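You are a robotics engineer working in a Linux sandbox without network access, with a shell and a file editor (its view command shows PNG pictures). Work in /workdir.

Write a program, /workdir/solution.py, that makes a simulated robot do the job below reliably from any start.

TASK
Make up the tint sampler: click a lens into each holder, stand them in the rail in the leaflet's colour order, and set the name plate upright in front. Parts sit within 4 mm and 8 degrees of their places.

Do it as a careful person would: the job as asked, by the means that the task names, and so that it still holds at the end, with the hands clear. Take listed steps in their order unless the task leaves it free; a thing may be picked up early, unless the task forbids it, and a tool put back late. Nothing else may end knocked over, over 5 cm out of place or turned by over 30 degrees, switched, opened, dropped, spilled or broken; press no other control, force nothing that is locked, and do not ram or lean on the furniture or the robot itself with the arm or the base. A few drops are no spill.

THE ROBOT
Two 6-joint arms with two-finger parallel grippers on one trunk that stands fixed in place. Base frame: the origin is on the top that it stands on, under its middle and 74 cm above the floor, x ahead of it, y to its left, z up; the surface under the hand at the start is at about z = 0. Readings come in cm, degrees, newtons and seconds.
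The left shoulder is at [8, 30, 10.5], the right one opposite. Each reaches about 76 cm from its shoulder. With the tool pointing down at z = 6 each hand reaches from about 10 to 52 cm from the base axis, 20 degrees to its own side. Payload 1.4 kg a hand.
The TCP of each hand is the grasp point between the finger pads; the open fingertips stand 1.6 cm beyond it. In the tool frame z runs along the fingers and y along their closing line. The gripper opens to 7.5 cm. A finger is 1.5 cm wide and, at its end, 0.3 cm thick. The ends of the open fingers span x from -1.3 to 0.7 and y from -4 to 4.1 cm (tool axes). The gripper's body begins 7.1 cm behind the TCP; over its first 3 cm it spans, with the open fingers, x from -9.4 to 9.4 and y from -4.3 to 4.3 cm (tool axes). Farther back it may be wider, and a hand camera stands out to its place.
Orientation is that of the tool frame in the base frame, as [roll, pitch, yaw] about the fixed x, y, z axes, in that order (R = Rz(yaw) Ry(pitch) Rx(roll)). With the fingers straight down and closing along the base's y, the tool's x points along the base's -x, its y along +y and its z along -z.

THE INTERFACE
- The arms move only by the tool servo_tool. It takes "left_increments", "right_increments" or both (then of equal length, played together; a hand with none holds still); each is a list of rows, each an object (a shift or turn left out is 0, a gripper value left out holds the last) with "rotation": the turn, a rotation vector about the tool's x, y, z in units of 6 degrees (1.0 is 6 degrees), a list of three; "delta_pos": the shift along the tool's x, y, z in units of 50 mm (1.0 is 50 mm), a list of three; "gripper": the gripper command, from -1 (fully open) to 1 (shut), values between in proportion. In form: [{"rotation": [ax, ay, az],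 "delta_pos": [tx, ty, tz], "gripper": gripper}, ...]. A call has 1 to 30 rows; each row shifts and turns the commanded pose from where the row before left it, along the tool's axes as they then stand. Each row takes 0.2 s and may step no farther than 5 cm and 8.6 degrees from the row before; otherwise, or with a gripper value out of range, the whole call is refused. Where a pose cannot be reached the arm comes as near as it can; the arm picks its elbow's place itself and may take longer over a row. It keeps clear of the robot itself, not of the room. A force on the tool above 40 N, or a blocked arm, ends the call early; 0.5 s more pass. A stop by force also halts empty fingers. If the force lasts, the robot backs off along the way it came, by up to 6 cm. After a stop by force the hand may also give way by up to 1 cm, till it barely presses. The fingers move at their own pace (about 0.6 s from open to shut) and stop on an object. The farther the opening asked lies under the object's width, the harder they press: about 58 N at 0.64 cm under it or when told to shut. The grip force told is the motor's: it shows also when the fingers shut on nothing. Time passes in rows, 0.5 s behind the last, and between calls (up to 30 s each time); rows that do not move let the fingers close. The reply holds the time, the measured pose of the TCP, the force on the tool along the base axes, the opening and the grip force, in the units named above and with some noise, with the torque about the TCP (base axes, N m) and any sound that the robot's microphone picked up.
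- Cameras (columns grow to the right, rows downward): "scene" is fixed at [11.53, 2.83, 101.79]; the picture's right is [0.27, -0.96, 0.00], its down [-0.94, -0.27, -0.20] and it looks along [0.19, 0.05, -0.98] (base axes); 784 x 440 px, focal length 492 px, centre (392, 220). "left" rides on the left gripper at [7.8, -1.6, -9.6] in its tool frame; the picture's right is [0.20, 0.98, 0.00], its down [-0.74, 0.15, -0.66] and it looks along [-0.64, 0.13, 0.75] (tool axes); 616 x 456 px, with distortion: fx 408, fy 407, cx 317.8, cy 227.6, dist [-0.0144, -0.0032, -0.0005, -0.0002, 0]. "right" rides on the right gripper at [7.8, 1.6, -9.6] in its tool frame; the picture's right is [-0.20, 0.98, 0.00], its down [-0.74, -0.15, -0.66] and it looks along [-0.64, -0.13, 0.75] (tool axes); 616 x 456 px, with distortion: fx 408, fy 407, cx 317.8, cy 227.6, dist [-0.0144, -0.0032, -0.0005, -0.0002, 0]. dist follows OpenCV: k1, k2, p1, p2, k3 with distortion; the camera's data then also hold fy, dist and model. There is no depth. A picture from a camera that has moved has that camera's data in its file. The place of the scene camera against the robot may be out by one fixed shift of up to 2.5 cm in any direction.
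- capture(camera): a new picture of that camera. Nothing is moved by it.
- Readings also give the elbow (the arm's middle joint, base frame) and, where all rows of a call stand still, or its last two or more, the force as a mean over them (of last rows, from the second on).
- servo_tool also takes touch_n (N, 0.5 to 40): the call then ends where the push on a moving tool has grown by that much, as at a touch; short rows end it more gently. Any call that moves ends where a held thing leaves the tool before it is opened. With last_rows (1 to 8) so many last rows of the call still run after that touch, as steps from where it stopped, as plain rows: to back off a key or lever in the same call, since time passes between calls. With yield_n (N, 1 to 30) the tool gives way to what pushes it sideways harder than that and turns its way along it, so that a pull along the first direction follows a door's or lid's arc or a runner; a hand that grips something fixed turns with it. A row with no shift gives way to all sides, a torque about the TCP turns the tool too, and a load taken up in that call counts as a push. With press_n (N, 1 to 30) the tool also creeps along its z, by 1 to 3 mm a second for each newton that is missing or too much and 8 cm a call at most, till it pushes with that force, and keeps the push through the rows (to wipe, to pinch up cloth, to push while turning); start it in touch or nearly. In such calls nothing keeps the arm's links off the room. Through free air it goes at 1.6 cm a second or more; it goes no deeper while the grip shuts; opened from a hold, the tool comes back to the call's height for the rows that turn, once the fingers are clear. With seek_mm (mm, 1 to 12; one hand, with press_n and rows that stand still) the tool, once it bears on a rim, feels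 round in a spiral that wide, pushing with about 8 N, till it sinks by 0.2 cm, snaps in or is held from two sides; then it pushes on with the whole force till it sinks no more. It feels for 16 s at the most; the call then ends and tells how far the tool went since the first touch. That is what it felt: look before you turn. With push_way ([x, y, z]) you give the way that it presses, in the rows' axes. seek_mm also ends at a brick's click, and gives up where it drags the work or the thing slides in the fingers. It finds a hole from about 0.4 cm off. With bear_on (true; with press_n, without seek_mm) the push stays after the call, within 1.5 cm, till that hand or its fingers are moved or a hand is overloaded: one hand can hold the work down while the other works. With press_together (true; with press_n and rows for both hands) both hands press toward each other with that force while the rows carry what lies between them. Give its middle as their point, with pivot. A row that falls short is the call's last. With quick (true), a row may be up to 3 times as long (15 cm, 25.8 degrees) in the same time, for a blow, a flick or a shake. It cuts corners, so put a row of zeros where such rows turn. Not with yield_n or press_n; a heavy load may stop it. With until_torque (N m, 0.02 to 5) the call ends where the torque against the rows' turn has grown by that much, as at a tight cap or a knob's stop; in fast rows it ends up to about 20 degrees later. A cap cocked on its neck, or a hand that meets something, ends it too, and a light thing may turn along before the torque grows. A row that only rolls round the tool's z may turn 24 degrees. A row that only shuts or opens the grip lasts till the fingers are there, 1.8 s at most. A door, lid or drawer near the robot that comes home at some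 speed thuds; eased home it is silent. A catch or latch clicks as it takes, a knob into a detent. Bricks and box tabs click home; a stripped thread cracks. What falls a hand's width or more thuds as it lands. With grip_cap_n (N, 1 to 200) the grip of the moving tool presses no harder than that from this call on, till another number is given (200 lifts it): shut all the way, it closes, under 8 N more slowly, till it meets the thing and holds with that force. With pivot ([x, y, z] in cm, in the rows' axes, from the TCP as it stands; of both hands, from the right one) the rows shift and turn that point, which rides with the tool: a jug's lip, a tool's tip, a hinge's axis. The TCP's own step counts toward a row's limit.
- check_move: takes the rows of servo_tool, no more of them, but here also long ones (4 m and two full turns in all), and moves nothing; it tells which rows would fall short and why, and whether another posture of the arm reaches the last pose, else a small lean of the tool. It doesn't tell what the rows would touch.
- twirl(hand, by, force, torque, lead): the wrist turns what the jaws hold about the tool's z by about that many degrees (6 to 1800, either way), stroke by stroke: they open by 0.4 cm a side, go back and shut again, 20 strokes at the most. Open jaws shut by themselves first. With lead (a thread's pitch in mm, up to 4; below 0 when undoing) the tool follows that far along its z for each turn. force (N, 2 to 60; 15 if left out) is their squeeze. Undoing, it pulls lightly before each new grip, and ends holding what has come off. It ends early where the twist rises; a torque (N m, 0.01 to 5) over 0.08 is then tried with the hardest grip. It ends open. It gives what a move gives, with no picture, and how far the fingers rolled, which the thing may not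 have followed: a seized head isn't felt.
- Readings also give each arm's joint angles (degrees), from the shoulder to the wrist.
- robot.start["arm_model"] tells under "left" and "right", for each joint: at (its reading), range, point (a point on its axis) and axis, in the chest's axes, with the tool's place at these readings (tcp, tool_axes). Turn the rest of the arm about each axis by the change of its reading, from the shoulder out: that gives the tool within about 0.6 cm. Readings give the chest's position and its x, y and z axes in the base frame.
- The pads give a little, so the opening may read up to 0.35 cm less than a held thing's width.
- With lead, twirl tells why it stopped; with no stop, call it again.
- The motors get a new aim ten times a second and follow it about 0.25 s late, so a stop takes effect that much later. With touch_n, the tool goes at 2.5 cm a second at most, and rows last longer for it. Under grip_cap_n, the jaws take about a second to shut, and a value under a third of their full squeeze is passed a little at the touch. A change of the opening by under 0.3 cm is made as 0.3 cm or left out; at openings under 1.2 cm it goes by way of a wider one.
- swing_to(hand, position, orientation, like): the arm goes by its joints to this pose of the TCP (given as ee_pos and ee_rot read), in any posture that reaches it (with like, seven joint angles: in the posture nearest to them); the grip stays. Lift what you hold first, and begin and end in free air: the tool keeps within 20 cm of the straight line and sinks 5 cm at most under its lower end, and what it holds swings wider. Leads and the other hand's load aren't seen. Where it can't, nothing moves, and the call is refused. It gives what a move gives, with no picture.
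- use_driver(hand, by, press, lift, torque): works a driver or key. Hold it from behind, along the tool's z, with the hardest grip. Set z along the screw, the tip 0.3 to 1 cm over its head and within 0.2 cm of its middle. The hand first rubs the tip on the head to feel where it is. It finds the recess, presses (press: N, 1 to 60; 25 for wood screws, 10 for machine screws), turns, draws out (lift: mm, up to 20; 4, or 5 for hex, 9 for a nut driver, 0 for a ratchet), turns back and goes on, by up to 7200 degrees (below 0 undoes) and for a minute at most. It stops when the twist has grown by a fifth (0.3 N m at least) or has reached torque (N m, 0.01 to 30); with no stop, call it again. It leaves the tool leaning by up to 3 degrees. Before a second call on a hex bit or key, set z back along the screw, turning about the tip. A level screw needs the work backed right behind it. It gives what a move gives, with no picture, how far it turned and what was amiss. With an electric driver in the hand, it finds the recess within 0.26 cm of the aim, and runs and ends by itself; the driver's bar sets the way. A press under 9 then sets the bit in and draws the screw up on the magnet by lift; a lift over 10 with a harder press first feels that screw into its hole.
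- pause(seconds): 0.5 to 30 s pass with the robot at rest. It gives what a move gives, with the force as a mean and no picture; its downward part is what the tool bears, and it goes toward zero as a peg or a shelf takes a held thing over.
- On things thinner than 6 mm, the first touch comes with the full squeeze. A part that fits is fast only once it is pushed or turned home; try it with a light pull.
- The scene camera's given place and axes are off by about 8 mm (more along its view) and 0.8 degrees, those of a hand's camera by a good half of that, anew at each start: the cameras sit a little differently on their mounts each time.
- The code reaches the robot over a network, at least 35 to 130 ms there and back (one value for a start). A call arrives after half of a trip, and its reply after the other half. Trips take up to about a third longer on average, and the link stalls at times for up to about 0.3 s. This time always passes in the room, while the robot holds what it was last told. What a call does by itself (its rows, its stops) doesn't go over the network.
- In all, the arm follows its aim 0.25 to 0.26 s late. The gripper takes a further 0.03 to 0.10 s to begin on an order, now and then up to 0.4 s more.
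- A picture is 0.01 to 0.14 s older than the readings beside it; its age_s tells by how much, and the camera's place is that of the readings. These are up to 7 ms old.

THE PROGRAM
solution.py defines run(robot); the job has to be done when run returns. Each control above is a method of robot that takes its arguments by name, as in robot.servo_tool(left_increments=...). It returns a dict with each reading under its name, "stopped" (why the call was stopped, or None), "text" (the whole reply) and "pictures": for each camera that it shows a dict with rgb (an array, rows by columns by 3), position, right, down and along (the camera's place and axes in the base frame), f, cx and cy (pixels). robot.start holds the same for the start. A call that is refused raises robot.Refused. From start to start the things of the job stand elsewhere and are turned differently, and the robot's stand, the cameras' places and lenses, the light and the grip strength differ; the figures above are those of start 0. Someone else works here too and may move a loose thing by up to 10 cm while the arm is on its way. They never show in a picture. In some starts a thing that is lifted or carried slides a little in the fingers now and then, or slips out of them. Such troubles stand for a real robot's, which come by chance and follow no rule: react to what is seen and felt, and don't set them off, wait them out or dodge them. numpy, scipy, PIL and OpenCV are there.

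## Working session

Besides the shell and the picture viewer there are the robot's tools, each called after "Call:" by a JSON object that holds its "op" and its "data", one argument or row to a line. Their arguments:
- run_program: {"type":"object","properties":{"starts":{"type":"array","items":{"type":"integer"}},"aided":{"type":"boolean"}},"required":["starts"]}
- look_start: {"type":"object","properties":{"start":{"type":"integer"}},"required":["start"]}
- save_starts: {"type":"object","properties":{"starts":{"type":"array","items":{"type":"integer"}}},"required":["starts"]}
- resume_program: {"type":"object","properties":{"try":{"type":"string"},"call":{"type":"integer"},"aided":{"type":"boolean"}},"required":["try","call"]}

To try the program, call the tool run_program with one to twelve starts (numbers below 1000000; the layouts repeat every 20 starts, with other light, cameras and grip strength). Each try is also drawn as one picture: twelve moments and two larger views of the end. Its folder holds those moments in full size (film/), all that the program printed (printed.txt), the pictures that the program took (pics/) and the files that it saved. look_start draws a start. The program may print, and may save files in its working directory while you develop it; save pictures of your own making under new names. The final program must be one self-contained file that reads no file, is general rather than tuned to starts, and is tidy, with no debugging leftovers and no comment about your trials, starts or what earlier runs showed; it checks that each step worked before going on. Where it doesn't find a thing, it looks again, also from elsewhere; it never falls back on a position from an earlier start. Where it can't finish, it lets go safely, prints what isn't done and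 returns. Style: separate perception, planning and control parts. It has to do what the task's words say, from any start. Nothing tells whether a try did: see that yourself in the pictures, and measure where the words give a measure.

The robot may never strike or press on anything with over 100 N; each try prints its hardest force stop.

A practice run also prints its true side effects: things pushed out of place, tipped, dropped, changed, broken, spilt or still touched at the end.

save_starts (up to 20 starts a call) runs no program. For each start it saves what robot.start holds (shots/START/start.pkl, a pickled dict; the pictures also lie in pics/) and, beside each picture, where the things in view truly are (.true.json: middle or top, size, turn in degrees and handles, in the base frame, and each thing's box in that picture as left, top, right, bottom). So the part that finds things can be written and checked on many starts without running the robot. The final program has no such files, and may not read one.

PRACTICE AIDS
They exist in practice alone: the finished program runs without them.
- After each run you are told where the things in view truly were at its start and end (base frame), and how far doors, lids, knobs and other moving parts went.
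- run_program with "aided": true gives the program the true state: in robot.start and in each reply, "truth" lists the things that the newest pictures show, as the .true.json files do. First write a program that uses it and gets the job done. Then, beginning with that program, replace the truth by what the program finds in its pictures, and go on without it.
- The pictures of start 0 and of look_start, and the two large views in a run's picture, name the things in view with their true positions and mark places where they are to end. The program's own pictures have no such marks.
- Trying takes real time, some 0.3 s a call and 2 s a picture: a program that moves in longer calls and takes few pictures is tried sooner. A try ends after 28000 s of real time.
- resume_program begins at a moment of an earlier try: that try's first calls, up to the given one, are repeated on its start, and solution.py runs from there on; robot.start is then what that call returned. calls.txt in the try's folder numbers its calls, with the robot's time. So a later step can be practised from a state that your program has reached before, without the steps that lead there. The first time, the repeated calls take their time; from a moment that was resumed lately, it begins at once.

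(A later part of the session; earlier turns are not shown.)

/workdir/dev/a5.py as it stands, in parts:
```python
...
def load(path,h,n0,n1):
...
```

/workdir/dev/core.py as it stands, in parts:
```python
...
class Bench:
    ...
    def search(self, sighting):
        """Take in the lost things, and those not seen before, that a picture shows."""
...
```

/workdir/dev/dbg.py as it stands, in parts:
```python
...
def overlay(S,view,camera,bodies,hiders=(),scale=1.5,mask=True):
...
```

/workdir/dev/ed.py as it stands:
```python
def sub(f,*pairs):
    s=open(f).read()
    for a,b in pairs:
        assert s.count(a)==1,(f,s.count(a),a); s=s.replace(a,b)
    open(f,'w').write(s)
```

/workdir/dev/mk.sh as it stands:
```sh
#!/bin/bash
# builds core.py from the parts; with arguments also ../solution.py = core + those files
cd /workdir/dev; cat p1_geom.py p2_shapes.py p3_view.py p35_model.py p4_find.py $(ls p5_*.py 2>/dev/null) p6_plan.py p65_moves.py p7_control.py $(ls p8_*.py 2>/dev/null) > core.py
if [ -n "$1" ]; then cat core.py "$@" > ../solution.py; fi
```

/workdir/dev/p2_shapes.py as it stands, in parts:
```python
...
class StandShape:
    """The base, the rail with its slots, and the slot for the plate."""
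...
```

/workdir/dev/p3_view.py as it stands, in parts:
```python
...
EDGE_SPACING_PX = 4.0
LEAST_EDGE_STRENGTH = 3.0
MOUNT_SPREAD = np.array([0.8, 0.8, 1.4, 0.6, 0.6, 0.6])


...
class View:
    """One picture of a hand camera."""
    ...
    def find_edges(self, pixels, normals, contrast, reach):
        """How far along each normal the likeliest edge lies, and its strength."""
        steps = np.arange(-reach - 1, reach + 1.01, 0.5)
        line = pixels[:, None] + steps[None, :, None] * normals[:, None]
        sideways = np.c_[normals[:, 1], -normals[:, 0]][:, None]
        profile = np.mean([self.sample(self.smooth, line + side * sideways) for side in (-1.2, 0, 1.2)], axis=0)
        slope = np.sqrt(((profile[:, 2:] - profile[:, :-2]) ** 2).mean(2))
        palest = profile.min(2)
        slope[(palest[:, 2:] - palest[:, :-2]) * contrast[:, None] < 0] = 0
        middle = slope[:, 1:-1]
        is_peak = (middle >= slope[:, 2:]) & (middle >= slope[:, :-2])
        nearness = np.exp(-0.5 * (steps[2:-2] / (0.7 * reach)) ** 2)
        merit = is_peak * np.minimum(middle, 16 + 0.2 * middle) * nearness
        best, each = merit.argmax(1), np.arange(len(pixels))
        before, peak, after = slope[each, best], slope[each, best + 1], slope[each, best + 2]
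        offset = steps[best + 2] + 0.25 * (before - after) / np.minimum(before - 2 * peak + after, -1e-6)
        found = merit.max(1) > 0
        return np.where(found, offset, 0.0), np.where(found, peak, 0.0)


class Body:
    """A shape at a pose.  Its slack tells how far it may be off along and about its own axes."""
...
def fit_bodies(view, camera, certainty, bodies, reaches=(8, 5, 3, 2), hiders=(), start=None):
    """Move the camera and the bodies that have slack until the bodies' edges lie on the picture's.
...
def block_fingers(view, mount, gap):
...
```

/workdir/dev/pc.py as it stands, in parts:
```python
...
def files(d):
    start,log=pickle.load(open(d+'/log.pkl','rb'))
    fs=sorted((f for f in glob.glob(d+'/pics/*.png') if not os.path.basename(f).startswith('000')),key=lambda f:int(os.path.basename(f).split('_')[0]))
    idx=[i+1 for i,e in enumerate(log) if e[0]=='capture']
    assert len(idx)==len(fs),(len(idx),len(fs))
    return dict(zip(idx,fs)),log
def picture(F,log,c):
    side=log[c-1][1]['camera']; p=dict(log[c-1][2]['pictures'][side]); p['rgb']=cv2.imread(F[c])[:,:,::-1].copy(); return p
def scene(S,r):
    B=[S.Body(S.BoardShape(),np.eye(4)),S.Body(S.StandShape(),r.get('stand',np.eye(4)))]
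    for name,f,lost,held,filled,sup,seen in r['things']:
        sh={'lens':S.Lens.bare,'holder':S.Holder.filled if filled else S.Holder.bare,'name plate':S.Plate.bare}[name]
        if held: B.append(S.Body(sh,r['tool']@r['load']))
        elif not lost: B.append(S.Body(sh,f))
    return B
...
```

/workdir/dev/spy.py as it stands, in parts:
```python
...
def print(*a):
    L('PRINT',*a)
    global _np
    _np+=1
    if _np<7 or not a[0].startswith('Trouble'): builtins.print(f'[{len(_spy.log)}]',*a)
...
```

```bash
cd /workdir/dev && sed -n 300,375p p4_find.py; cat p6_plan.py; cat spy.py; cat pc.py cl.py tr.py
```

```text
    def first_look(self, arm):
        """Tie an arm's estimate to the stand.  False if the picture does not show the stand clearly."""
        landmarks = [self.board, Body(self.stand.shape, self.stand.frame)]
        support, seen, camera, information = fit_landmarks(arm.view(), arm.true.camera(), landmarks)
        spread = np.sqrt(np.diag(np.linalg.inv(information + 1e-4 * np.eye(6))))
        if support < 0.78 or seen < 120 or spread[:3].max() > 0.25:
            return False
        arm.true.correct(camera, information)
        return True

    def look(self, arm):
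        """Take a picture, learn from it where the arm and the things are, and note what has gone."""
        view = arm.view()
        if arm.load is not None:
            self.watch_load(arm, view)
        things = self.resting()
        loose = [self.stand] + things
        fit = fit_camera(view, arm.true.camera(), arm.true.camera_covariance(), [self.board] + loose, self.props)
        if fit is None:
            return None
        arm.true.correct(*fit)
        sighting = Sighting(view, arm.true.camera())
        frames = [body.frame for body in loose]
        fit_bodies(view, sighting.camera, None, loose, (6, 3, 2), self.props)
        if self.stand.seen < 60 or self.stand.support < 0.6:
            self.stand.frame = frames[0]
        for thing, frame in zip(things, frames[1:]):
            if not thing.is_confirmed():
                thing.frame = frame
                thing.lost = thing.support < 0.35 and thing.seen >= 25 and thing.share_in(sighting) > 0.6
            elif isinstance(thing, Lens) and thing.share_in(sighting) > 0.9:
                thing.tints.append(tint_of(sighting, thing))
        self.search(sighting)
        return sighting

    def watch_load(self, arm, view):
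        """Measure how the held thing sits in the fingers, then hide it from the rest of the look."""
        load = fit_load(view, arm.true.mount, arm.load)
        arm.load.support = load.support
        if load.support > 0.5:
            arm.load.frame = load.frame
        for solid in load.shape.solids:
            view.block(carry(inverse(arm.true.mount) @ arm.load.frame, solid.corners))

    def search(self, sighting):
        """Take in the lost things, and those not seen before, that a picture shows."""
        for thing in [thing for thing in self.things if thing.lost]:
            if isinstance(thing, Lens):
                self.search_holders(sighting, thing)
            elif self.goal_of(thing) is not None:
                self.search_slot(sighting, thing)
        for kind in (Holder, Lens, Plate):
            wanted = [thing.shape for thing in self.all(kind) if thing.lost] + [kind.bare] * self.missing(kind)
            for shape in dict.fromkeys(wanted):
                for thing in things_in(sighting, kind, shape, self.bodies()):
                    if kind is not Plate:
                        thing.tints.append(tint_of(sighting, thing))
                    if not self.recognise(thing) and self.missing(kind):
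                        self.admit(thing)

    def search_holders(self, sighting, lens):
        """A lens that has slipped may have fallen into a ring."""
        for holder in self.all(Holder):
            if holder.lens is None and holder.is_confirmed() and holder.share_in(sighting) > 0.9 \
                    and shows_lens(tint_of(sighting, holder), lens):
                return self.fill(holder, lens)

    def search_slot(self, sighting, thing):
        """Take in a holder or plate if it stands in its slot."""
        trial = Body(thing.shape, self.goal_of(thing), 3 * np.array(thing.slack_in_slot))
        fit_bodies(sighting.view, sighting.camera, None, [trial], (12, 8, 5, 3, 2), self.bodies())
        if trial.seen >= 40 and trial.support > 0.7:
            thing.found_as(trial, thing.slack_in_slot)
            thing.placed = True



# ======================================================================================
# Planning: postures and routes
# ======================================================================================

DOWN = np.diag([-1.0, 1.0, -1.0])
LANE_X = -7.4
SHOULDER_HEIGHT = 10.5


def tool_pose(place, yaw=0.0, pitch=0.0):
    """Fingers down, then leaning forward by the pitch, then turned by the yaw."""
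    return pose(turn(Z * yaw) @ turn(-Y * pitch) @ DOWN, place)


def bearing(arm, place):
    """The yaw of a place as seen from an arm's shoulder, and its distance."""
    offset = (place - arm.true.foot[:3, 3])[:2]
    return float(np.degrees(np.arctan2(offset[1], offset[0]))), float(np.linalg.norm(offset))


def strain_of(arm, joints):
    """How awkward a posture is: near a joint's end or near the arm's own shoulder.  Infinite if too much so."""
    chain = arm.chain
    tool = shifted(chain.forward(joints)[0], -chain.shoulder)
    camera = (tool @ arm.true.mount)[:3, 3]
    room = np.linalg.norm(camera - Z * min(camera[2], SHOULDER_HEIGHT))
    margin = min(chain.margin(joints), (joints[2] - chain.limits[2, 0]) / 3)
    if margin < 2.5 or room < 9.6 or np.linalg.norm(tool[:2, 3]) < 13.5:
        return np.inf
    return (max(0.0, 10 - margin) / 5) ** 2 + max(0.0, 11 - room) ** 2


def posture_for(arm, tool):
    """Joint angles that put the tool there, and their strain."""
    yaw, distance = bearing(arm, tool[:3, 3])
    if not 12 < distance < 68:
        return None, np.inf
    guess = arm.chain.home.copy()
    guess[0] += yaw - yaw_of(arm.true.foot)
    guess[5] += wrapped(yaw - yaw_of(tool[:, 1:]) + 90)
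    joints = solve_joints(arm.true.tool_and_slopes, tool, guess)
    return joints, np.inf if joints is None else strain_of(arm, joints)


def distance_to(points, bodies):
    least = np.inf
    for body in bodies:
        own = carry(inverse(body.frame), points)
        least = min([least] + [solid.distance(own) for solid in body.shape.solids])
    return least


def clearance(points, bodies):
    """How far these points keep from the bodies, the board and the leaflet's side of the table."""
    behind_board = BOARD_HALF[0] - STAND_BEHIND_BOARD_MIDDLE + 3.0
    return min(points[:, 2].min() - BOARD_TOP, (behind_board + 0.3 * points[:, 2] - points[:, 0]).min(),
               distance_to(points, bodies))


def load_points(load):
    if load is None:
        return np.zeros((0, 3))
    corners = np.concatenate([solid.corners for solid in load.shape.solids])
    return carry(load.frame, np.r_[corners, [corner + (other - corner) * share for corner, other in
                                             zip(corners[:4], corners[4:8]) for share in (0.25, 0.5, 0.75)]])


def leg_between(arm, first, second, pace):
    """Postures that take the tool straight from one posture's place to another's, or None."""
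    start, end = (arm.true.tool_and_slopes(joints)[0] for joints in (first, second))
    count = int(max(1, np.ceil(np.linalg.norm((end - start)[:3, 3]) / pace), np.ceil(np.abs(second - first).max() / 6)))
    postures = []
    for share in np.arange(1, count + 1) / count:
        guess = first + share * (second - first)
        tool = pose(arm.true.tool_and_slopes(guess)[0][:3, :3], (start + share * (end - start))[:3, 3])
        joints = solve_joints(arm.true.tool_and_slopes, tool, guess)
        if joints is None or arm.chain.margin(joints) < 1.0:
            return None
        postures.append(joints)
    return postures


def route_to(arm, target, bodies, gap, pace=1.6):
    """Postures that lead to the target clear of everything.  A load goes low, and round the stand if it can."""
    start = arm.tool()
    points = np.r_[hand_points(gap), load_points(arm.load)]
    ends = [clearance(carry(tool, points), bodies) for tool in (start, target)]

    def is_clear(joints):
        tool = arm.true.tool_and_slopes(joints)[0]
        needed = [room - 0.1 + 0.25 * np.linalg.norm((tool - end)[:3, 3]) for room, end in zip(ends, (start, target))]
        near_start = np.abs(joints - arm.true.joints).max() < 10
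        return (near_start or strain_of(arm, joints) < np.inf) and \
            clearance(carry(tool, points), bodies) > min([1.2] + needed)

    def cost(keys):
        places = np.array([key[:3, 3] for key in keys])
        along = np.concatenate([np.linspace(first, second, 12) for first, second in zip(places, places[1:])])
        over_stand = (along[1:, 0] > -BASE_HALF[0] - 2) & (np.abs(along[1:, 1]) < BASE_HALF[1] + 2)
        return np.linalg.norm(np.diff(along, axis=0), axis=1) @ (1 + 3 * over_stand * (arm.load is not None))

    options = []
    for height, lane in itertools.product((0.0, 7.0, 9.0, 12.0), (None, LANE_X, 2 * LANE_X)):
        first, last = (shifted(end, Z * max(0.0, height - end[2, 3])) for end in (start, target))
        vias = [] if lane is None else [shifted(end, X * min(0.0, lane - end[0, 3])) for end in (first, last)]
        options.append([start, first] + vias + [last, target])
    for keys in sorted(options, key=cost):
        route = [arm.true.joints]
        for before, key in zip(keys, keys[1:]):
            if np.abs(key - before).max() > 1e-6:
                joints = posture_for(arm, key)[0]
                leg = None if joints is None else leg_between(arm, route[-1], joints, pace)
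                if leg is None or not all(map(is_clear, leg)):
                    break
                route += leg + leg[-1:]
        else:
            return route[1:-1] or route
    raise Trouble(f'the {arm.side} arm has no clear way to {target[:3, 3].round(1)}')


def viewpoint(arm, place, bodies, swing=0.0, distance=12.0):
    """A pose from which the arm's camera has this place in the free part of its picture, or None."""
    yaw = bearing(arm, place)[0]
    for pitch, extra in itertools.product((0, 10, -10, 25, 40), (0, 30, -30, 60, -60)):
        tool = tool_pose(place, yaw + swing + extra, pitch) @ pose(place=(2.2, 0.0, -distance))
        points = carry(tool, np.r_[hand_points(0.0), load_points(arm.load)])
        if posture_for(arm, tool)[1] < 2 and clearance(points, bodies) > 2:
            return tool
    return None


import pickle,builtins,time
np.set_printoptions(precision=2,suppress=True,linewidth=200)
_np=0; _f=None; _job=None; _spy=None; _rec=[]
def L(*a):
    global _f
    _f=_f or open("log.txt","w"); builtins.print(f'[{len(_spy.log) if _spy else 0}]',*a,file=_f,flush=True)
def print(*a):
    L('PRINT',*a)
    global _np
    _np+=1
    if _np<7 or not a[0].startswith('Trouble'): builtins.print(f'[{len(_spy.log)}]',*a)
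class Spy:
    def __init__(s,r): s.r=r; s.start=r.start; s.log=[]; s.Refused=r.Refused
    def __getattr__(s,n):
        f=getattr(s.r,n)
        def g(**k):
            o=f(**k); p=dict(o)
            if n=='capture': p['pictures']={c:{a:b for a,b in d.items() if a!='rgb'} for c,d in o['pictures'].items()}
            s.log.append((n,k,p))
            if o.get('stopped') or o.get('heard'): L('REPLY',o.get('stopped'),o.get('heard'))
            return o
        return g
def _d(x):
    if isinstance(x,Thing): return f'{x.name}{x.slot if not getattr(x,"lens",None) else x.lens.slot}@{x.frame[:3,3]}/{yaw_of(x.frame):.0f}'
    if isinstance(x,Arm): return x.side
    if isinstance(x,Move) and x.arm: return f'move({x.arm.side} {x.cost:.1f} pitch {"-" if x.grip is None else round(np.degrees(np.arcsin(-x.grip[2,0])))})'
    if isinstance(x,np.ndarray) and x.shape==(4,4): return f'{x[:3,3]}/{yaw_of(x):.0f}'
    return '' if callable(x) else str(x)
def _wrap(cls,name,after=None,before=True):
    f=getattr(cls,name)
    def g(s,*a,**k):
        if before: L(name.upper(),*map(_d,a))
        r=f(s,*a,**k)
        if after: after(s,r,*a,**k)
        return r
    setattr(cls,name,g)
_wrap(Job,'carry_out'); _wrap(Job,'inspect',lambda s,r:[L(' final',_d(t),t.placed and step_between(s.bench.goal_of(t),t.frame),t.lost) for t in s.bench.things]+[L(' stand',_d(s.bench.stand.frame))])
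_wrap(Hands,'push',lambda s,r,a,g:L(' short',round(r,2)),False)
for _n in ('push_home','pick_up','set_down','lay_in','click','insert','recover','park'): _wrap(Hands,_n)
_wrap(Bench,'search_slot',lambda s,r,g,t:L('  slot search',_d(t),t.lost,step_between(s.goal_of(t),t.frame),round(t.support,2),t.seen),False)
_wrap(Job,'find_again'); _wrap(Bench,'admit'); _wrap(Job,'read_leaflet',lambda s,r,_:L('slots',[_d(l) for l in s.bench.all(Lens)]))
_wrap(Bench,'recognise',lambda s,r,t:L(' recognise',_d(t),round(t.support,2),t.tints,r) if r or not s.missing(type(t)) else 0,False)
_wrap(Bench,'first_look',lambda s,r,a:L('first',a.side,r),False)
_wrap(Arm,'find_own_camera',lambda s,r:L('mount',s.side,r),False)
_wrap(Arm,'settle',lambda s,r,*a,**k:L(' settled',round(r,1)),False)
_wrap(Arm,'press',lambda s,r,t,p,f:L(' press',round(np.linalg.norm(f)),'force',s.force,'off',carry(s.tool(),p)-carry(t,p),s.heard[-10:]),False)
_wrap(Hands,'let_go',lambda s,r,a:L(' let go',_d(r),'' if s.bench.goal_of(r) is None else step_between(s.bench.goal_of(r),r.frame)),False)
_wrap(Hands,'confirm',lambda s,r,a,t:L('  confirmed',_d(t),round(t.support,2),t.seen,step_between(s.bench.goal_of(t),t.frame) if t.placed else '',tint_of(r,t) if getattr(t,'lens',None) and t.frame[2,3]<2 else ''),False)
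_look=Bench.look
def _look2(s,arm):
    T=arm.tool(); ld=arm.load and arm.load.frame; st=[(t.name,t.frame,t.lost,t is s.held) for t in s.things]; cov=arm.true.camera_covariance()
    r=_look(s,arm)
    L('  look',arm.side,'FAILED' if r is None else step_between(T,arm.tool()),*(['load',step_between(ld,arm.load.frame),round(arm.load.support,2),round(arm.gap,2)] if arm.load else []),'stand',s.stand.frame[:2,3],round(yaw_of(s.stand.frame),2),round(s.stand.support,2),s.stand.seen,*['LOST '+_d(t) for t in s.things if t.lost])
    for t in s.things:
        if r is not None and t.placed and t.seen>=15: L('     placed',_d(t),step_between(s.goal_of(t),t.frame),round(t.support,2),t.seen)
    _rec.append(dict(stand=s.stand.frame,ok=r is not None,call=len(_spy.log),side=arm.side,before=T,tool=arm.tool(),cov=cov,mount=arm.true.mount,gap=arm.gap,load0=ld,load=arm.load and arm.load.frame,held=s.held and s.held.name,things0=st,things=[(t.name,t.frame,t.lost,t is s.held,getattr(t,'lens',None) is not None,t.support,t.seen) for t in s.things],props=[(p.shape.solids[0].corners,p.frame) for p in s.props]))
    return r
Bench.look=_look2
_run=run
def run(robot):
    global _spy
    _spy=Spy(robot); t0=time.process_time()
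    try: _run(_spy)
    finally:
        L('cpu',round(time.process_time()-t0)); pickle.dump((robot.start,_spy.log),open('log.pkl','wb')); pickle.dump(_rec,open('looks.pkl','wb'))
"""pc.py run call call ... : montage (m1.png) of the captures at these log numbers; option -o draws the model's edges"""
import pickle,sys,glob,os,cv2,numpy as np,mont
def files(d):
    start,log=pickle.load(open(d+'/log.pkl','rb'))
    fs=sorted((f for f in glob.glob(d+'/pics/*.png') if not os.path.basename(f).startswith('000')),key=lambda f:int(os.path.basename(f).split('_')[0]))
    idx=[i+1 for i,e in enumerate(log) if e[0]=='capture']
    assert len(idx)==len(fs),(len(idx),len(fs))
    return dict(zip(idx,fs)),log
def picture(F,log,c):
    side=log[c-1][1]['camera']; p=dict(log[c-1][2]['pictures'][side]); p['rgb']=cv2.imread(F[c])[:,:,::-1].copy(); return p
def scene(S,r):
    B=[S.Body(S.BoardShape(),np.eye(4)),S.Body(S.StandShape(),r.get('stand',np.eye(4)))]
    for name,f,lost,held,filled,sup,seen in r['things']:
        sh={'lens':S.Lens.bare,'holder':S.Holder.filled if filled else S.Holder.bare,'name plate':S.Plate.bare}[name]
        if held: B.append(S.Body(sh,r['tool']@r['load']))
        elif not lost: B.append(S.Body(sh,f))
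    return B
if __name__=='__main__':
    a=sys.argv[1:]; ov='-o' in a; a=[x for x in a if x!='-o']; d=glob.glob('../runs/*'+a[0])[-1] if not os.path.isdir(a[0]) else a[0]
    F,log=files(d); ims=[]; R={r['call']:r for r in pickle.load(open(d+'/looks.pkl','rb'))}
    for c in map(int,a[1:]):
        im=cv2.imread(F[c])[::-1,::-1].copy()
        if ov and c in R:
            import core as S,dbg
            r=R[c]; v=S.View(picture(F,log,c)); S.block_fingers(v,r['mount'],r['gap']); im=dbg.overlay(S,v,r['tool']@r['mount'],scene(S,r),scale=1)
        cv2.putText(im,str(c),(4,20),0,0.7,(0,255,255),2); ims.append(im)
    n=len(ims); mont.mont(ims,'m1.png',min(n,3) if n!=4 else 2,False,float(os.environ.get('SC',0.7 if n>2 else 1.0)))
import pickle,sys,glob,numpy as np
np.set_printoptions(precision=2,suppress=True,linewidth=200)
d=glob.glob('../runs/*'+sys.argv[1])[-1]; start,log=pickle.load(open(d+'/log.pkl','rb'))
for i in range(int(sys.argv[2]),int(sys.argv[3])+1):
    n,k,o=log[i-1]
    if n=='capture': print(i,'capture',[(t['name'][-10:],t['centre'],t.get('yaw'),t.get('tilt')) for t in o.get('truth',[]) if len(sys.argv)>4 and sys.argv[4] in t['name']]); continue
    s='left' if 'left_increments' in k else 'right'
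    print(i,len(k[s+'_increments']),np.array(o[s+'_ee_pos']),np.array(o[s+'_ee_rot']),'F',np.array(o.get(s+'_mean force',o[s+'_force'])),'M',np.array(o[s+'_moment']),o[s+'_finger_gap'],o['stopped'] or '',o.get('heard') or '')
import pickle,sys,numpy as np
start,log=pickle.load(open(sys.argv[1]+'/log.pkl','rb')); key=sys.argv[2]; last=None
for i,(n,k,o) in enumerate(log[:int(sys.argv[3]) if len(sys.argv)>3 else None]):
    for t in o.get('truth',[]) if n=='capture' else []:
        if key in t['name']:
            s={a:b for a,b in t.items() if a not in('name','box','size','handles')}
            if s!=last: print(i+1,s); last=s
```

```bash
cd /workdir/dev && export OMP_NUM_THREADS=1 OPENBLAS_NUM_THREADS=1; ./mk.sh spy.py; ls ../runs | tail -5; sed -n '1,400p' ../runs/016_start123/log.txt | awk -F'[][]' '$2>=100 && $2<=175' | cut -c1-230 | head -70; python3 pc.py 016_start123 -o 114 116 141 163
```

```text
015_start121
016_start122
016_start123
016_start125
016_start126
[100] LAY_IN left holderNone@[-11.95  16.79   0.9 ]/-4 [-11.95  16.79   2.21]/-27
[102]   look left [-0.   -0.01  0.01  0.01  0.01 -0.01] load [ 0.05  0.02  0.03  0.47 -0.26  0.  ] 0.82 4.05 stand [0.16 0.  ] 0.06 0.83 119
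[102]   confirmed holderNone@[-11.98  16.8    0.9 ]/-4 0.81 79  
[107]  settled 1.0
[108]   look left [-0.01 -0.02  0.03  0.04  0.06 -0.03] load [-0.13 -0.01 -0.03  0.26 -5.96  0.01] 0.8 4.05 stand [0.16 0.  ] 0.06 0.72 36
[108]   confirmed holderNone@[-11.96  16.82   0.9 ]/-4 0.69 55  
[113]  settled 0.9
[114]   look left [-0.04  0.   -0.02 -0.01 -0.07  0.  ] load [ 0.09  0.01  0.12  0.    7.04 -0.  ] 0.68 4.05 stand [0.16 0.  ] 0.06 0.54 24
[114]   confirmed holderNone@[-11.98  16.82   0.9 ]/-4 0.75 67  
[115]  settled 0.7
[116]   look left [-0.   -0.01  0.02  0.03  0.05 -0.02] load [-0.29 -0.03  0.02  0.13 -9.35  0.01] 0.92 4.05 stand [0.16 0.  ] 0.06 0.77 43
[116]   confirmed holderNone@[-11.98  16.83   0.9 ]/-4 0.7 54  
[128]  settled 1.9
[129]   look left [-0.01  0.01  0.   -0.04 -0.02 -0.01] load [ 0.35  0.    0.06 -0.2  15.38  0.02] 0.62 4.05 stand [0.16 0.  ] 0.06 0.52 21
[129]   confirmed holderNone@[-11.99  16.84   0.9 ]/-4 0.78 68  
[129] PRINT Trouble: the left arm does not come to rest in its place.
[129] RECOVER
[132] PICK_UP lens2@[-4.93 27.01  2.3 ]/0 move(left 0.0 pitch -)
[132] LAY_IN left holderNone@[-11.96   8.41   0.9 ]/2 [-11.96   8.41   2.21]/-43
[134]   look left [-0.03  0.02 -0.02 -0.06 -0.05 -0.01] load [ 0.02  0.02 -0.22  0.31 -6.92  0.02] 0.8 4.05 stand [0.14 0.  ] 0.07 0.84 203
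[134]   confirmed holderNone@[-11.96   8.41   0.9 ]/2 0.91 88  
[140]  settled 0.9
[141]   look left [ 0.02 -0.01  0.01 -0.03  0.06  0.05] load [-0.34 -0.01  0.18 -0.02 -5.94 -0.  ] 0.95 4.05 stand [0.16 0.02] 0.09 0.7 126
[141]   confirmed holderNone@[-11.93   8.42   0.9 ]/2 0.88 64  
[153]  settled 1.5
[154]   look left [-0.01  0.02  0.01 -0.04 -0.   -0.03] load [0. 0. 0. 0. 0. 0.] 0.46 4.05 stand [0.16 0.02] 0.07 0.72 110
[154]   confirmed holderNone@[-11.96   8.41   0.9 ]/2 0.81 70  
[157]  settled 1.0
[158]   look left [ 0.01 -0.   -0.    0.    0.01 -0.01] load [0. 0. 0. 0. 0. 0.] 0.5 4.05 stand [0.17 0.01] 0.07 0.68 106
[158]   confirmed holderNone@[-11.95   8.41   0.9 ]/2 0.82 65  
[160]  let go lens2@[-11.91   8.41   2.42]/-43 
[161] CLICK left holder2@[-11.95   8.41   0.9 ]/2 [ 0.4  -0.39  2.46]/135
[163]   look left [ 0.01 -0.01  0.    0.04  0.01 -0.  ] stand [0.18 0.01] 0.04 0.86 102
[163]   confirmed holder2@[-11.94   8.41   0.9 ]/2 0.89 82  [-0.05  0.52  0.28]
[164]  settled 0.6
[165]   look left [-0.01  0.01 -0.02 -0.05 -0.03 -0.  ] stand [0.15 0.01] 0.06 0.85 81
[165]   confirmed holder2@[-11.94   8.41   0.9 ]/2 0.9 82  [-0.06  0.52  0.27]
[166]  press 13 force [ 0.69 -0.36 16.27] off [-0.07  0.05  0.  ] 
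[167]  press 19 force [ 0.66  0.36 21.18] off [-0.07  0.03 -0.07] 
[168]  press 25 force [ 0.37  0.76 26.64] off [-0.22  0.12 -0.19] 
[169]  press 31 force [ 0.3   0.07 31.39] off [-0.28  0.18 -0.5 ] 
[171]   look left [-0.01  0.01  0.02  0.02 -0.01 -0.09] stand [ 0.15 -0.01] -0.03 0.79 100
[171]   confirmed holder2@[-11.96   8.39   0.9 ]/2 0.9 84  [-0.04  0.53  0.28]
[171] PRINT Trouble: the lens has not clicked.
[171] RECOVER
[173] CLICK left holder2@[-11.96   8.39   0.9 ]/2 [ 0.4  -0.39  2.46]/135
[175]   look left [ 0.01 -0.01 -0.01 -0.02  0.01  0.06] stand [0.16 0.03] 0.04 0.8 103
[175]   confirmed holder2@[-11.95   8.41   0.9 ]/2 0.87 82  [-0.05  0.53  0.28]
```

View /workdir/dev/m1.png

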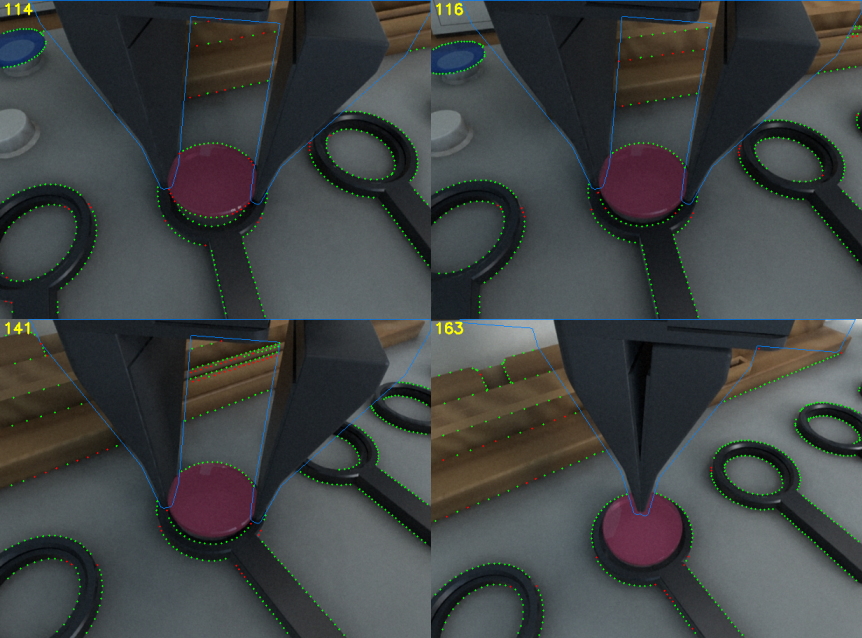

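```bash
cd /workdir/dev && awk -F'[][]' '$2>=425 && $2<=500' ../runs/016_start123/log.txt | grep -v placed | cut -c1-200 | head -60; python3 tr.py ../runs/016_start123 stand 760 | cut -c1-150 | head -20
```

```text
[426]  settled 0.5
[427]   look left [ 0.03 -0.03  0.01  0.06  0.04 -0.04] load [-0.    0.   -0.   -0.02  0.02 -0.03] 0.92 1.29 stand [0.08 0.02] -0.03 0.89 46
[430]  press 7 force [3.28 0.75 7.89] off [0.46 0.06 0.79] snap
[431] REPLY stopped in row 4 (left hand): the arm was blocked; the commanded pose is now the measured one None
[431] PRINT Trouble: the left arm stopped: stopped in row 4 (left hand): the arm was blocked; the commanded pose is now the measured one.
[431] RECOVER
[434] PICK_UP holder0@[-11.95  16.83   0.9 ]/-4 move(left 0.0 pitch -)
[434] INSERT left [ 5.23 17.41  9.09]/-0
[436]   look left [-0.03 -0.02 -0.01  0.06 -0.06 -0.03] load [-0.    0.   -0.   -0.01  0.01  0.06] 0.9 1.29 stand [0.07 0.03] -0.02 0.84 93
[445]  settled 0.8
[446]   look left [-0.03  0.01 -0.   -0.02 -0.05  0.  ] load [-0.02  0.   -0.   -0.02 -0.02 -0.01] 0.86 1.29 stand [0.07 0.03] -0.02 0.93 44
[448] PRINT Trouble: the holder does not go into its slot.
[448] RECOVER
[451] PICK_UP holder0@[-11.95  16.83   0.9 ]/-4 move(left 0.0 pitch -)
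[451] INSERT left [ 5.22 17.42  9.09]/-0
[453]   look left [-0.04 -0.01 -0.01  0.04 -0.07 -0.04] load [ 0.01 -0.   -0.    0.01  0.04  0.04] 0.9 1.29 stand [0.06 0.02] 0.0 0.92 89
[455]  settled 0.6
[456]   look left [ 0.01 -0.01  0.01  0.03  0.02 -0.01] load [ 0.    0.    0.   -0.02  0.02 -0.03] 0.88 1.29 stand [0.06 0.02] 0.0 0.87 46
[459]  press 7 force [3.32 0.18 5.03] off [-0.26  0.13 -0.42] snap
[459]  short 0.1
[461]  let go holder0@[ 4.94 17.56  8.67]/-0 [-0.48  0.13 -0.11  0.15  0.06 -0.08]
[463]   slot search holder0@[ 5.27 17.62  8.99]/1 False [-0.02  0.2  -0.12 -0.02 -1.14  0.53] 0.94 47
[463]   look left [-0.08 -0.02  0.05  0.03 -0.05 -0.14] stand [0.06 0.02] 0.0 0.54 93
[463] PICK_UP holder5@[-11.87 -25.18   0.9 ]/-2 move(right 0.3 pitch 0)
[463] PARK left
[466]   look right [-0.07 -0.03 -0.01  0.18 -0.02 -0.06] stand [0.06 0.02] 0.0 0.88 17
[466] PRINT Trouble: the holder is not where it was.
[466] RECOVER
[468] FIND_AGAIN holder5@[-11.87 -25.18   0.9 ]/-2
[470]   slot search holder5@[-11.87 -25.18   0.9 ]/-2 True [-17.82 -13.62   6.24  -0.9   44.99  -2.18] 0.46 84
[470]  recognise holderNone@[-11.82 -25.15   0.9 ]/-2 0.9 [array([0.92, 0.24, 0.66], dtype=float32)] True
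[470]   look right [-0.02  0.02  0.01 -0.13  0.    0.13] stand [-0.02  0.04] 0.04 0.75 187
[470] PICK_UP holder3@[-11.94 -16.76   0.9 ]/4 move(right 0.4 pitch 0)
[472]   look right [-0.05  0.02 -0.02 -0.05 -0.05 -0.01] stand [-0.    0.02] 0.08 0.64 66
[472]   confirmed holder3@[-11.92 -16.78   0.9 ]/4 0.67 84  [0.24 0.57 0.01]
[473]  settled 0.5
[474]   look right [-0.03  0.02 -0.01 -0.01 -0.02  0.02] stand [-0.    0.02] 0.08 0.5 26
[474]   confirmed holder3@[-11.9 -16.8   0.9]/4 0.66 80  [ 0.16  0.5  -0.07]
[477] INSERT right [5.12 0.05 9.09]/0
[479]   look right [ 0.22 -0.   -0.05  0.08  0.1  -0.1 ] load [ 0.17 -0.01 -0.14  0.03 -2.19  0.69] 0.94 1.29 stand [ 0.03 -0.03] 0.1 0.81 192
[483]  settled 0.9
[484]   look right [-0.03 -0.07  0.1   0.15 -0.02  0.06] load [-0.   -0.   -0.    0.01  0.02  0.02] 0.96 1.29 stand [-0.02  0.03] 0.13 0.83 66
[487]  settled 0.8
[488]   look right [ 0.03  0.02 -0.01 -0.02  0.04 -0.03] load [-0.    0.   -0.    0.    0.02  0.01] 0.96 1.29 stand [ 0.03 -0.02] 0.11 0.83 65
[489]  settled 0.7
[490]   look right [-0.01 -0.01  0.01  0.02 -0.   -0.01] load [-0.    0.   -0.    0.    0.02  0.01] 0.94 1.29 stand [-0.01 -0.01] 0.09 0.88 65
[493]  press 7 force [ 4.   -0.39  4.81] off [-0.21  0.23 -0.46] snap
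[493]  short 0.0
[495]  let go holder3@[4.91 0.25 8.62]/1 [-0.48  0.25 -0.17  0.33 -0.26  0.7 ]
[497]   slot search holder3@[ 5.4  -0.05  9.04]/-0 False [ 0.17 -0.09 -0.24  0.   -0.21 -0.14] 0.98 42
[497]   look right [ 0.02 -0.05  0.07  0.12  0.09  0.06] stand [-0.03  0.03] 0.14 0.77 217
[497] PICK_UP holder6@[-12.02   0.01   0.9 ]/0 move(right 0.4 pitch 0)
[499]   look right [-0.05 -0.03 -0.05 -0.01 -0.04  0.14] stand [-0.08  0.07] 0.25 0.82 151
[499]   confirmed holder6@[-11.91   0.09   0.9 ]/-0 0.72 85  [0.74 0.7  0.65]
3 {'centre': [38.5, 2.0, 3.5], 'yaw': -90.0, 'tilt': 0, 'foot_top_z': [0.9, 6.2]}
463 {'centre': [38.2, 2.0, 3.5], 'yaw': -89.0, 'tilt': 0, 'foot_top_z': [0.9, 6.2]}
522 {'centre': [38.0, 2.0, 3.5], 'yaw': -90.0, 'tilt': 0, 'foot_top_z': [0.9, 6.2]}
546 {'centre': [37.9, 2.0, 3.5], 'yaw': -89.0, 'tilt': 0, 'foot_top_z': [0.9, 6.2]}
582 {'centre': [37.8, 2.0, 3.5], 'yaw': -89.0, 'tilt': 0, 'foot_top_z': [0.9, 6.2]}
691 {'centre': [38.1, 2.1, 3.5], 'yaw': -90.0, 'tilt': 0, 'foot_top_z': [0.9, 6.2]}
704 {'centre': [38.3, 2.2, 3.5], 'yaw': -90.0, 'tilt': 0, 'foot_top_z': [0.9, 6.2]}
717 {'centre': [38.6, 2.3, 3.5], 'yaw': -91.0, 'tilt': 0, 'foot_top_z': [0.9, 6.2]}
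730 {'centre': [38.9, 2.3, 3.5], 'yaw': -91.0, 'tilt': 0, 'foot_top_z': [0.9, 6.2]}
735 {'centre': [39.0, 2.4, 3.5], 'yaw': -92.0, 'tilt': 0, 'foot_top_z': [0.9, 6.2]}
```

```bash
cd /workdir/dev && awk -F'[][]' '($2>=40 && $2<=52) || ($2>=270 && $2<=345)' ../runs/016_start126/log.txt | grep -v placed | cut -c1-200 | head -80; python3 tr.py ../runs/016_start126 stand  | cut -c1-150 | head
```

```text
[41] ADMIT lensNone@[ 2.59 27.03  2.3 ]/-5
[41] ADMIT lensNone@[-4.89 27.04  2.3 ]/5
[41]   look left [ 0.08 -0.    0.   -0.04 -0.09 -0.05] stand [0.12 0.01] -0.0 0.67 3
[43]   look left [-0.03 -0.06 -0.11  0.11 -0.17 -0.  ] stand [0.08 0.01] 0.07 0.8 94
[45]   look left [ 0.03 -0.03  0.04 -0.03 -0.04 -0.01] stand [0.13 0.01] 0.05 0.98 266
[47]   look left [-0.1  -0.02  0.06  0.01 -0.12 -0.01] stand [ 0.16 -0.  ] 0.04 0.93 221
[47] PRINT Trouble: the left arm has no clear way to [-19.2  17.   12.9].
[47] RECOVER
[51]   look left [-0.09 -0.05  0.    0.09 -0.06  0.05] stand [0.17 0.01] -0.01 0.98 201
[273]  settled 1.9
[274]   look left [-0.03  0.01  0.01 -0.02 -0.07 -0.02] load [-0.35 -0.01  0.33  0.07 -7.03  0.  ] 0.8 4.03 stand [ 0.13 -0.02] -0.0 0.41 17
[274]   confirmed holderNone@[-11.95  25.22   0.9 ]/3 0.91 55  
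[286]  settled 5.0
[287]   look left [ 0.03  0.01 -0.01 -0.02  0.07 -0.01] load [ -0.02  -0.01  -0.18  -0.01 -18.59   0.  ] 0.71 4.03 stand [ 0.13 -0.02] -0.0 0.7 10
[287]   confirmed holderNone@[-11.91  25.2    0.9 ]/3 0.81 58  
[299]  settled 28.1
[300]   look left [ 0.14 -0.   -0.05  0.03  0.32  0.01] load [ 0.89 -0.    0.68 -0.    4.11  0.  ] 0.59 4.03 stand [ 0.13 -0.02] -0.0 0.5 2
[300]   confirmed holderNone@[-11.83  25.16   0.9 ]/3 0.98 59  
[300] PRINT Trouble: the left arm does not come to rest in its place.
[300] RECOVER
[302] PRINT Trouble: no arm can bring the lens to its place.
[302] RECOVER
[304] PRINT Trouble: no arm can bring the lens to its place.
[304] RECOVER
[306] PRINT Trouble: no arm can bring the lens to its place.
[306] RECOVER
[308] PRINT Trouble: no arm can bring the lens to its place.
[308] RECOVER
[310] PRINT Trouble: no arm can bring the lens to its place.
[310] RECOVER
[312] PRINT Trouble: no arm can bring the lens to its place.
[312] RECOVER
[314] PRINT Trouble: no arm can bring the lens to its place.
[314] RECOVER
[316] PRINT Trouble: there is no free place for the lens.
[316] RECOVER
[318] PRINT Trouble: there is no free place for the lens.
[318] RECOVER
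[320] PRINT Trouble: there is no free place for the lens.
[320] RECOVER
[322] PRINT Trouble: there is no free place for the lens.
[322] RECOVER
[324] PRINT Trouble: there is no free place for the lens.
[324] RECOVER
[326] PRINT Trouble: there is no free place for the lens.
[326] RECOVER
[328] PRINT Trouble: there is no free place for the lens.
[328] RECOVER
[330] PRINT Trouble: there is no free place for the lens.
[330] RECOVER
[332] INSPECT
[334]   look left [ 0.31  0.07 -0.22  0.07  0.34 -0.18] load [0. 0. 0. 0. 0. 0.] 0.47 4.03 stand [ 0.28 -0.08] -0.21 0.93 179
[336]   look left [ 0.04 -0.08 -0.01  0.03 -0.16  0.03] load [-0.21 -0.03  0.31 -0.01 -6.14 -0.  ] 0.56 4.03 stand [0.35 0.05] -0.32 0.92 373
[336] PARK left
[339]   look right [ 0.05  0.1  -0.04 -0.15 -0.03 -0.32] stand [ 0.36 -0.03] -0.52 0.92 238
[341]   look right [ 0.04  0.01  0.01  0.02 -0.01 -0.12] stand [ 0.37 -0.05] -0.6 0.91 372
[341]  final holderNone@[-11.83  25.16   0.9 ]/3 False False
[341]  final holder4@[-11.99   8.43   0.9 ]/2 False False
[341]  final holder6@[-12.02   0.02   0.9 ]/-0 False False
[341]  final holder1@[-12.01  -8.43   0.9 ]/-3 False False
[341]  final holder0@[-11.91  16.79   0.9 ]/-4 False False
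[341]  final holder5@[-11.99 -16.85   0.9 ]/3 False False
[341]  final holder3@[-10.83 -27.88   0.9 ]/-27 False False
[341]  final lens2@[-4.92 27.    2.3 ]/5 False False
[341]  final name plateNone@[-13.85 -34.49   0.9 ]/-0 False False
[341]  stand [ 0.37 -0.05  0.  ]/-1
[341] INSPECT
[343]   look right [ 0.05  0.01 -0.02 -0.05  0.11 -0.03] stand [ 0.35 -0.05] -0.71 0.91 224
[345]   look right [ 0.    0.02 -0.01 -0.03 -0.05 -0.02] stand [ 0.37 -0.06] -0.73 0.89 371
[345] PARK right
3 {'centre': [38.5, 2.0, 3.5], 'yaw': -90.0, 'tilt': 0, 'foot_top_z': [0.9, 6.2]}
334 {'centre': [38.9, 1.8, 3.5], 'yaw': -91.0, 'tilt': 0, 'foot_top_z': [0.9, 6.2]}
```

```bash
cd /workdir/dev && export OMP_NUM_THREADS=1 OPENBLAS_NUM_THREADS=1; for r in 122 123 125 126; do grep confirmed ../runs/016_start$r/log.txt | python3 -c "
import sys,re,numpy as np
v={}
for l in sys.stdin:
    m=re.search(r'confirmed (\D+?)(None|\d)@.*?\]/-?\d+ ([\d.]+) (\d+)',l)
    if m: v.setdefault(m[1]+('' if m[2]=='None' else 'N'),[]).append(float(m[3]))
print({k:np.percentile(x,[0,10,50]).round(2).tolist() for k,x in v.items()})
"; done; SC=1 python3 pc.py 016_start123 -o 466 472
```

```text
{'lensN': [0.95, 0.99, 1.0], 'holder': [0.67, 0.75, 0.91], 'holderN': [0.64, 0.66, 0.92], 'name plate': [0.92, 0.93, 0.96]}
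{'lensN': [0.98, 0.98, 1.0], 'holder': [0.66, 0.67, 0.81], 'holderN': [0.61, 0.66, 0.85], 'name plate': [0.62, 0.63, 0.8]}
{'lensN': [0.96, 1.0, 1.0], 'holder': [0.68, 0.68, 0.9], 'holderN': [0.68, 0.8, 0.94], 'name plate': [0.84, 0.84, 0.84]}
{'lensN': [0.89, 0.95, 1.0], 'holder': [0.75, 0.81, 0.93], 'holderN': [0.8, 0.86, 0.94]}
```

View /workdir/dev/m1.png

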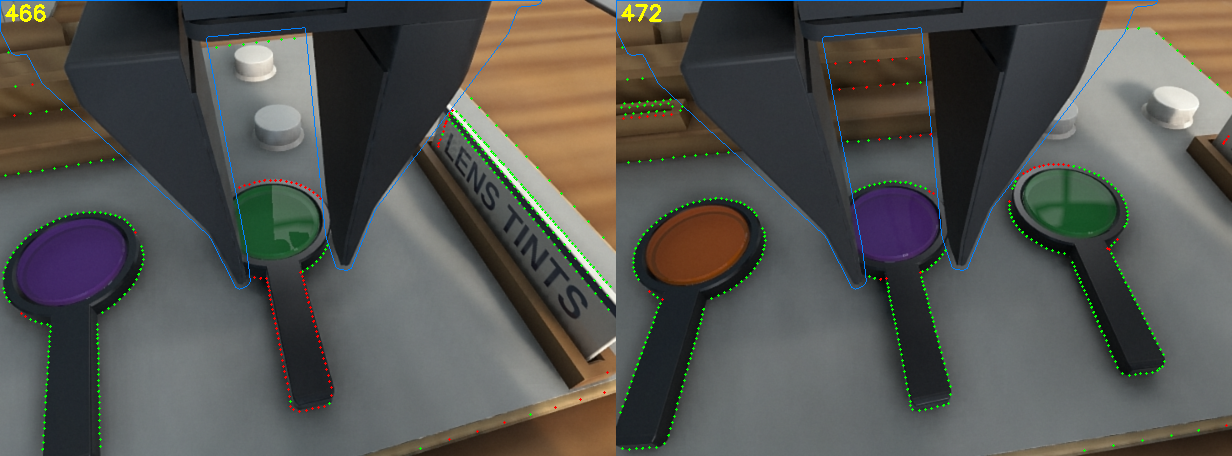

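```bash
cd /workdir/dev && export OMP_NUM_THREADS=1 OPENBLAS_NUM_THREADS=1; cp -r . ../bak016 2>/dev/null; python3 - <<'E'
from ed import sub
sub('p3_view.py',("slope[(palest[:, 2:] - palest[:, :-2]) * contrast[:, None] < 0] = 0","slope[(palest[:, 2:] - palest[:, :-2]) * contrast[:, None] < 0] *= GLARE_WEIGHT"),
("LEAST_EDGE_STRENGTH = 3.0\n","LEAST_EDGE_STRENGTH = 3.0\nGLARE_WEIGHT = 0.35  # of an edge whose contrast is the wrong way round\n"))
E
./mk.sh spy.py; cat > t6.py <<'E'
import pickle,sys,glob,numpy as np,core as S,pc
np.set_printoptions(precision=2,suppress=True,linewidth=200)
res={}
for d in sorted(glob.glob('../runs/016*')):
    F,log=pc.files(d)
    for r in pickle.load(open(d+'/looks.pkl','rb'))[::2]:
        if not r['ok']: continue
        v=S.View(pc.picture(F,log,r['call'])); S.block_fingers(v,r['mount'],r['gap'])
        if r['load'] is not None: continue
        out=[]
        for w in (0,0.35,0.6):
            S.GLARE_WEIGHT=w
            B=pc.scene(S,r)[2:]
            for b in B: b.slack=np.array(S.LYING_SLACK)
            f0=[b.frame for b in B]
            S.fit_bodies(v,r['tool']@r['mount'],None,B,(6,3,2),[S.Body(S.StandShape() if not hasattr(S,'_st') else S._st,r['stand'])][:0])
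            out.append([(type(b.shape).__name__+str(getattr(b.shape,'filled','')),b.seen,b.support,np.linalg.norm((b.frame-f)[:2,3])) for b,f in zip(B,f0) if b.frame[2,3]<3])
        for x in zip(*out):
            if x[0][1]>=40: res.setdefault(x[0][0],[]).append([y[2] for y in x]+[y[3] for y in x])
for k,x in res.items(): print(k,len(x),'\n',np.percentile(x,[1,5,25,50,95],axis=0))
E
sed -i 's/B=\[S.Body(S.BoardShape(),np.eye(4)),S.Body(S.StandShape(),/S._st=getattr(S,"_st",None) or S.StandShape(); B=[S.Body(S.BoardShape(),np.eye(4)),S.Body(S._st,/' pc.py; time python3 t6.py; for r in 122 123 125 126; do grep -m60 'stand \[' ../runs/016_start$r/log.txt | tail -40 | sed 's/.*stand \[//' | awk '{s+=$1;n++} END{print s/n}'; done
```

```text
-0.1325
0.161
0.13325
0.09975Traceback (most recent call last):
  File "/workdir/dev/t6.py", line 13, in <module>
    B=pc.scene(S,r)[2:]
      ~~~~~~~~^^^^^
  File "/workdir/dev/pc.py", line 15, in scene
    if held: B.append(S.Body(sh,r['tool']@r['load']))
                                ~~~~~~~~~^~~~~~~~~~
ValueError: matmul: Input operand 1 does not have enough dimensions (has 0, gufunc core with signature (n?,k),(k,m?)->(n?,m?) requires 1)

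real	0m47.561s
user	0m47.077s
sys	0m0.320s
```

```bash
cd /workdir/dev && export OMP_NUM_THREADS=1 OPENBLAS_NUM_THREADS=1; sed -i "s/if r\['load'\] is not None: continue/if r['held'] is not None: continue/" t6.py; time python3 t6.py
```

```text
HolderShapeFalse 140 
 [[0.89 0.89 0.89 0.   0.   0.  ]
 [0.94 0.94 0.94 0.   0.   0.  ]
 [0.97 0.97 0.97 0.   0.   0.  ]
 [0.98 0.98 0.98 0.   0.   0.  ]
 [1.   1.   1.   0.01 0.01 0.01]]
LensShape 98 
 [[0.94 0.94 0.94 0.   0.   0.  ]
 [0.96 0.96 0.98 0.   0.   0.  ]
 [1.   1.   1.   0.   0.   0.  ]
 [1.   1.   1.   0.   0.   0.  ]
 [1.   1.   1.   0.   0.   0.  ]]
PlateShape 39 
 [[0.56 0.59 0.6  0.   0.   0.  ]
 [0.61 0.76 0.74 0.   0.   0.  ]
 [0.92 0.92 0.93 0.   0.   0.  ]
 [0.98 0.98 0.98 0.01 0.01 0.01]
 [1.   1.   1.   0.06 0.06 0.06]]
HolderShapeTrue 143 
 [[0.59 0.62 0.63 0.   0.   0.  ]
 [0.73 0.74 0.74 0.   0.   0.  ]
 [0.9  0.9  0.91 0.   0.   0.  ]
 [0.95 0.95 0.95 0.   0.   0.  ]
 [1.   1.   1.   0.02 0.02 0.02]]
real	0m54.288s
user	0m53.882s
sys	0m0.332s
```

```bash
cd /workdir/dev && export OMP_NUM_THREADS=1 OPENBLAS_NUM_THREADS=1; cat > zm.py <<'E'
"""zm.py run call x0 y0 w h scale [call x0 y0 ...]: zoom (upright picture coordinates) with and without overlay"""
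import sys,glob,pickle,cv2,numpy as np,pc,core as S,dbg
d=glob.glob('../runs/*'+sys.argv[1])[-1]; F,log=pc.files(d); R={r['call']:r for r in pickle.load(open(d+'/looks.pkl','rb'))}
a=list(map(int,sys.argv[2:])); w,h,s=a[3:6]; rows=[]
for c,x,y in [a[:3]]+[a[i:i+3] for i in range(6,len(a),3)]:
    r=R[c]; v=S.View(pc.picture(F,log,c)); S.block_fingers(v,r['mount'],r['gap'])
    o=dbg.overlay(S,v,r['tool']@r['mount'],pc.scene(S,r),scale=s)
    im=cv2.resize(cv2.imread(F[c])[::-1,::-1].copy(),None,fx=s,fy=s,interpolation=cv2.INTER_CUBIC)
    rows.append(np.hstack([q[y*s:(y+h)*s,x*s:(x+w)*s] for q in (im,o)]))
cv2.imwrite('m1.png',np.vstack(rows))
E
python3 zm.py 016_start123 472 380 150 140 110 4 466 210 165
```

```text
(no output)
```

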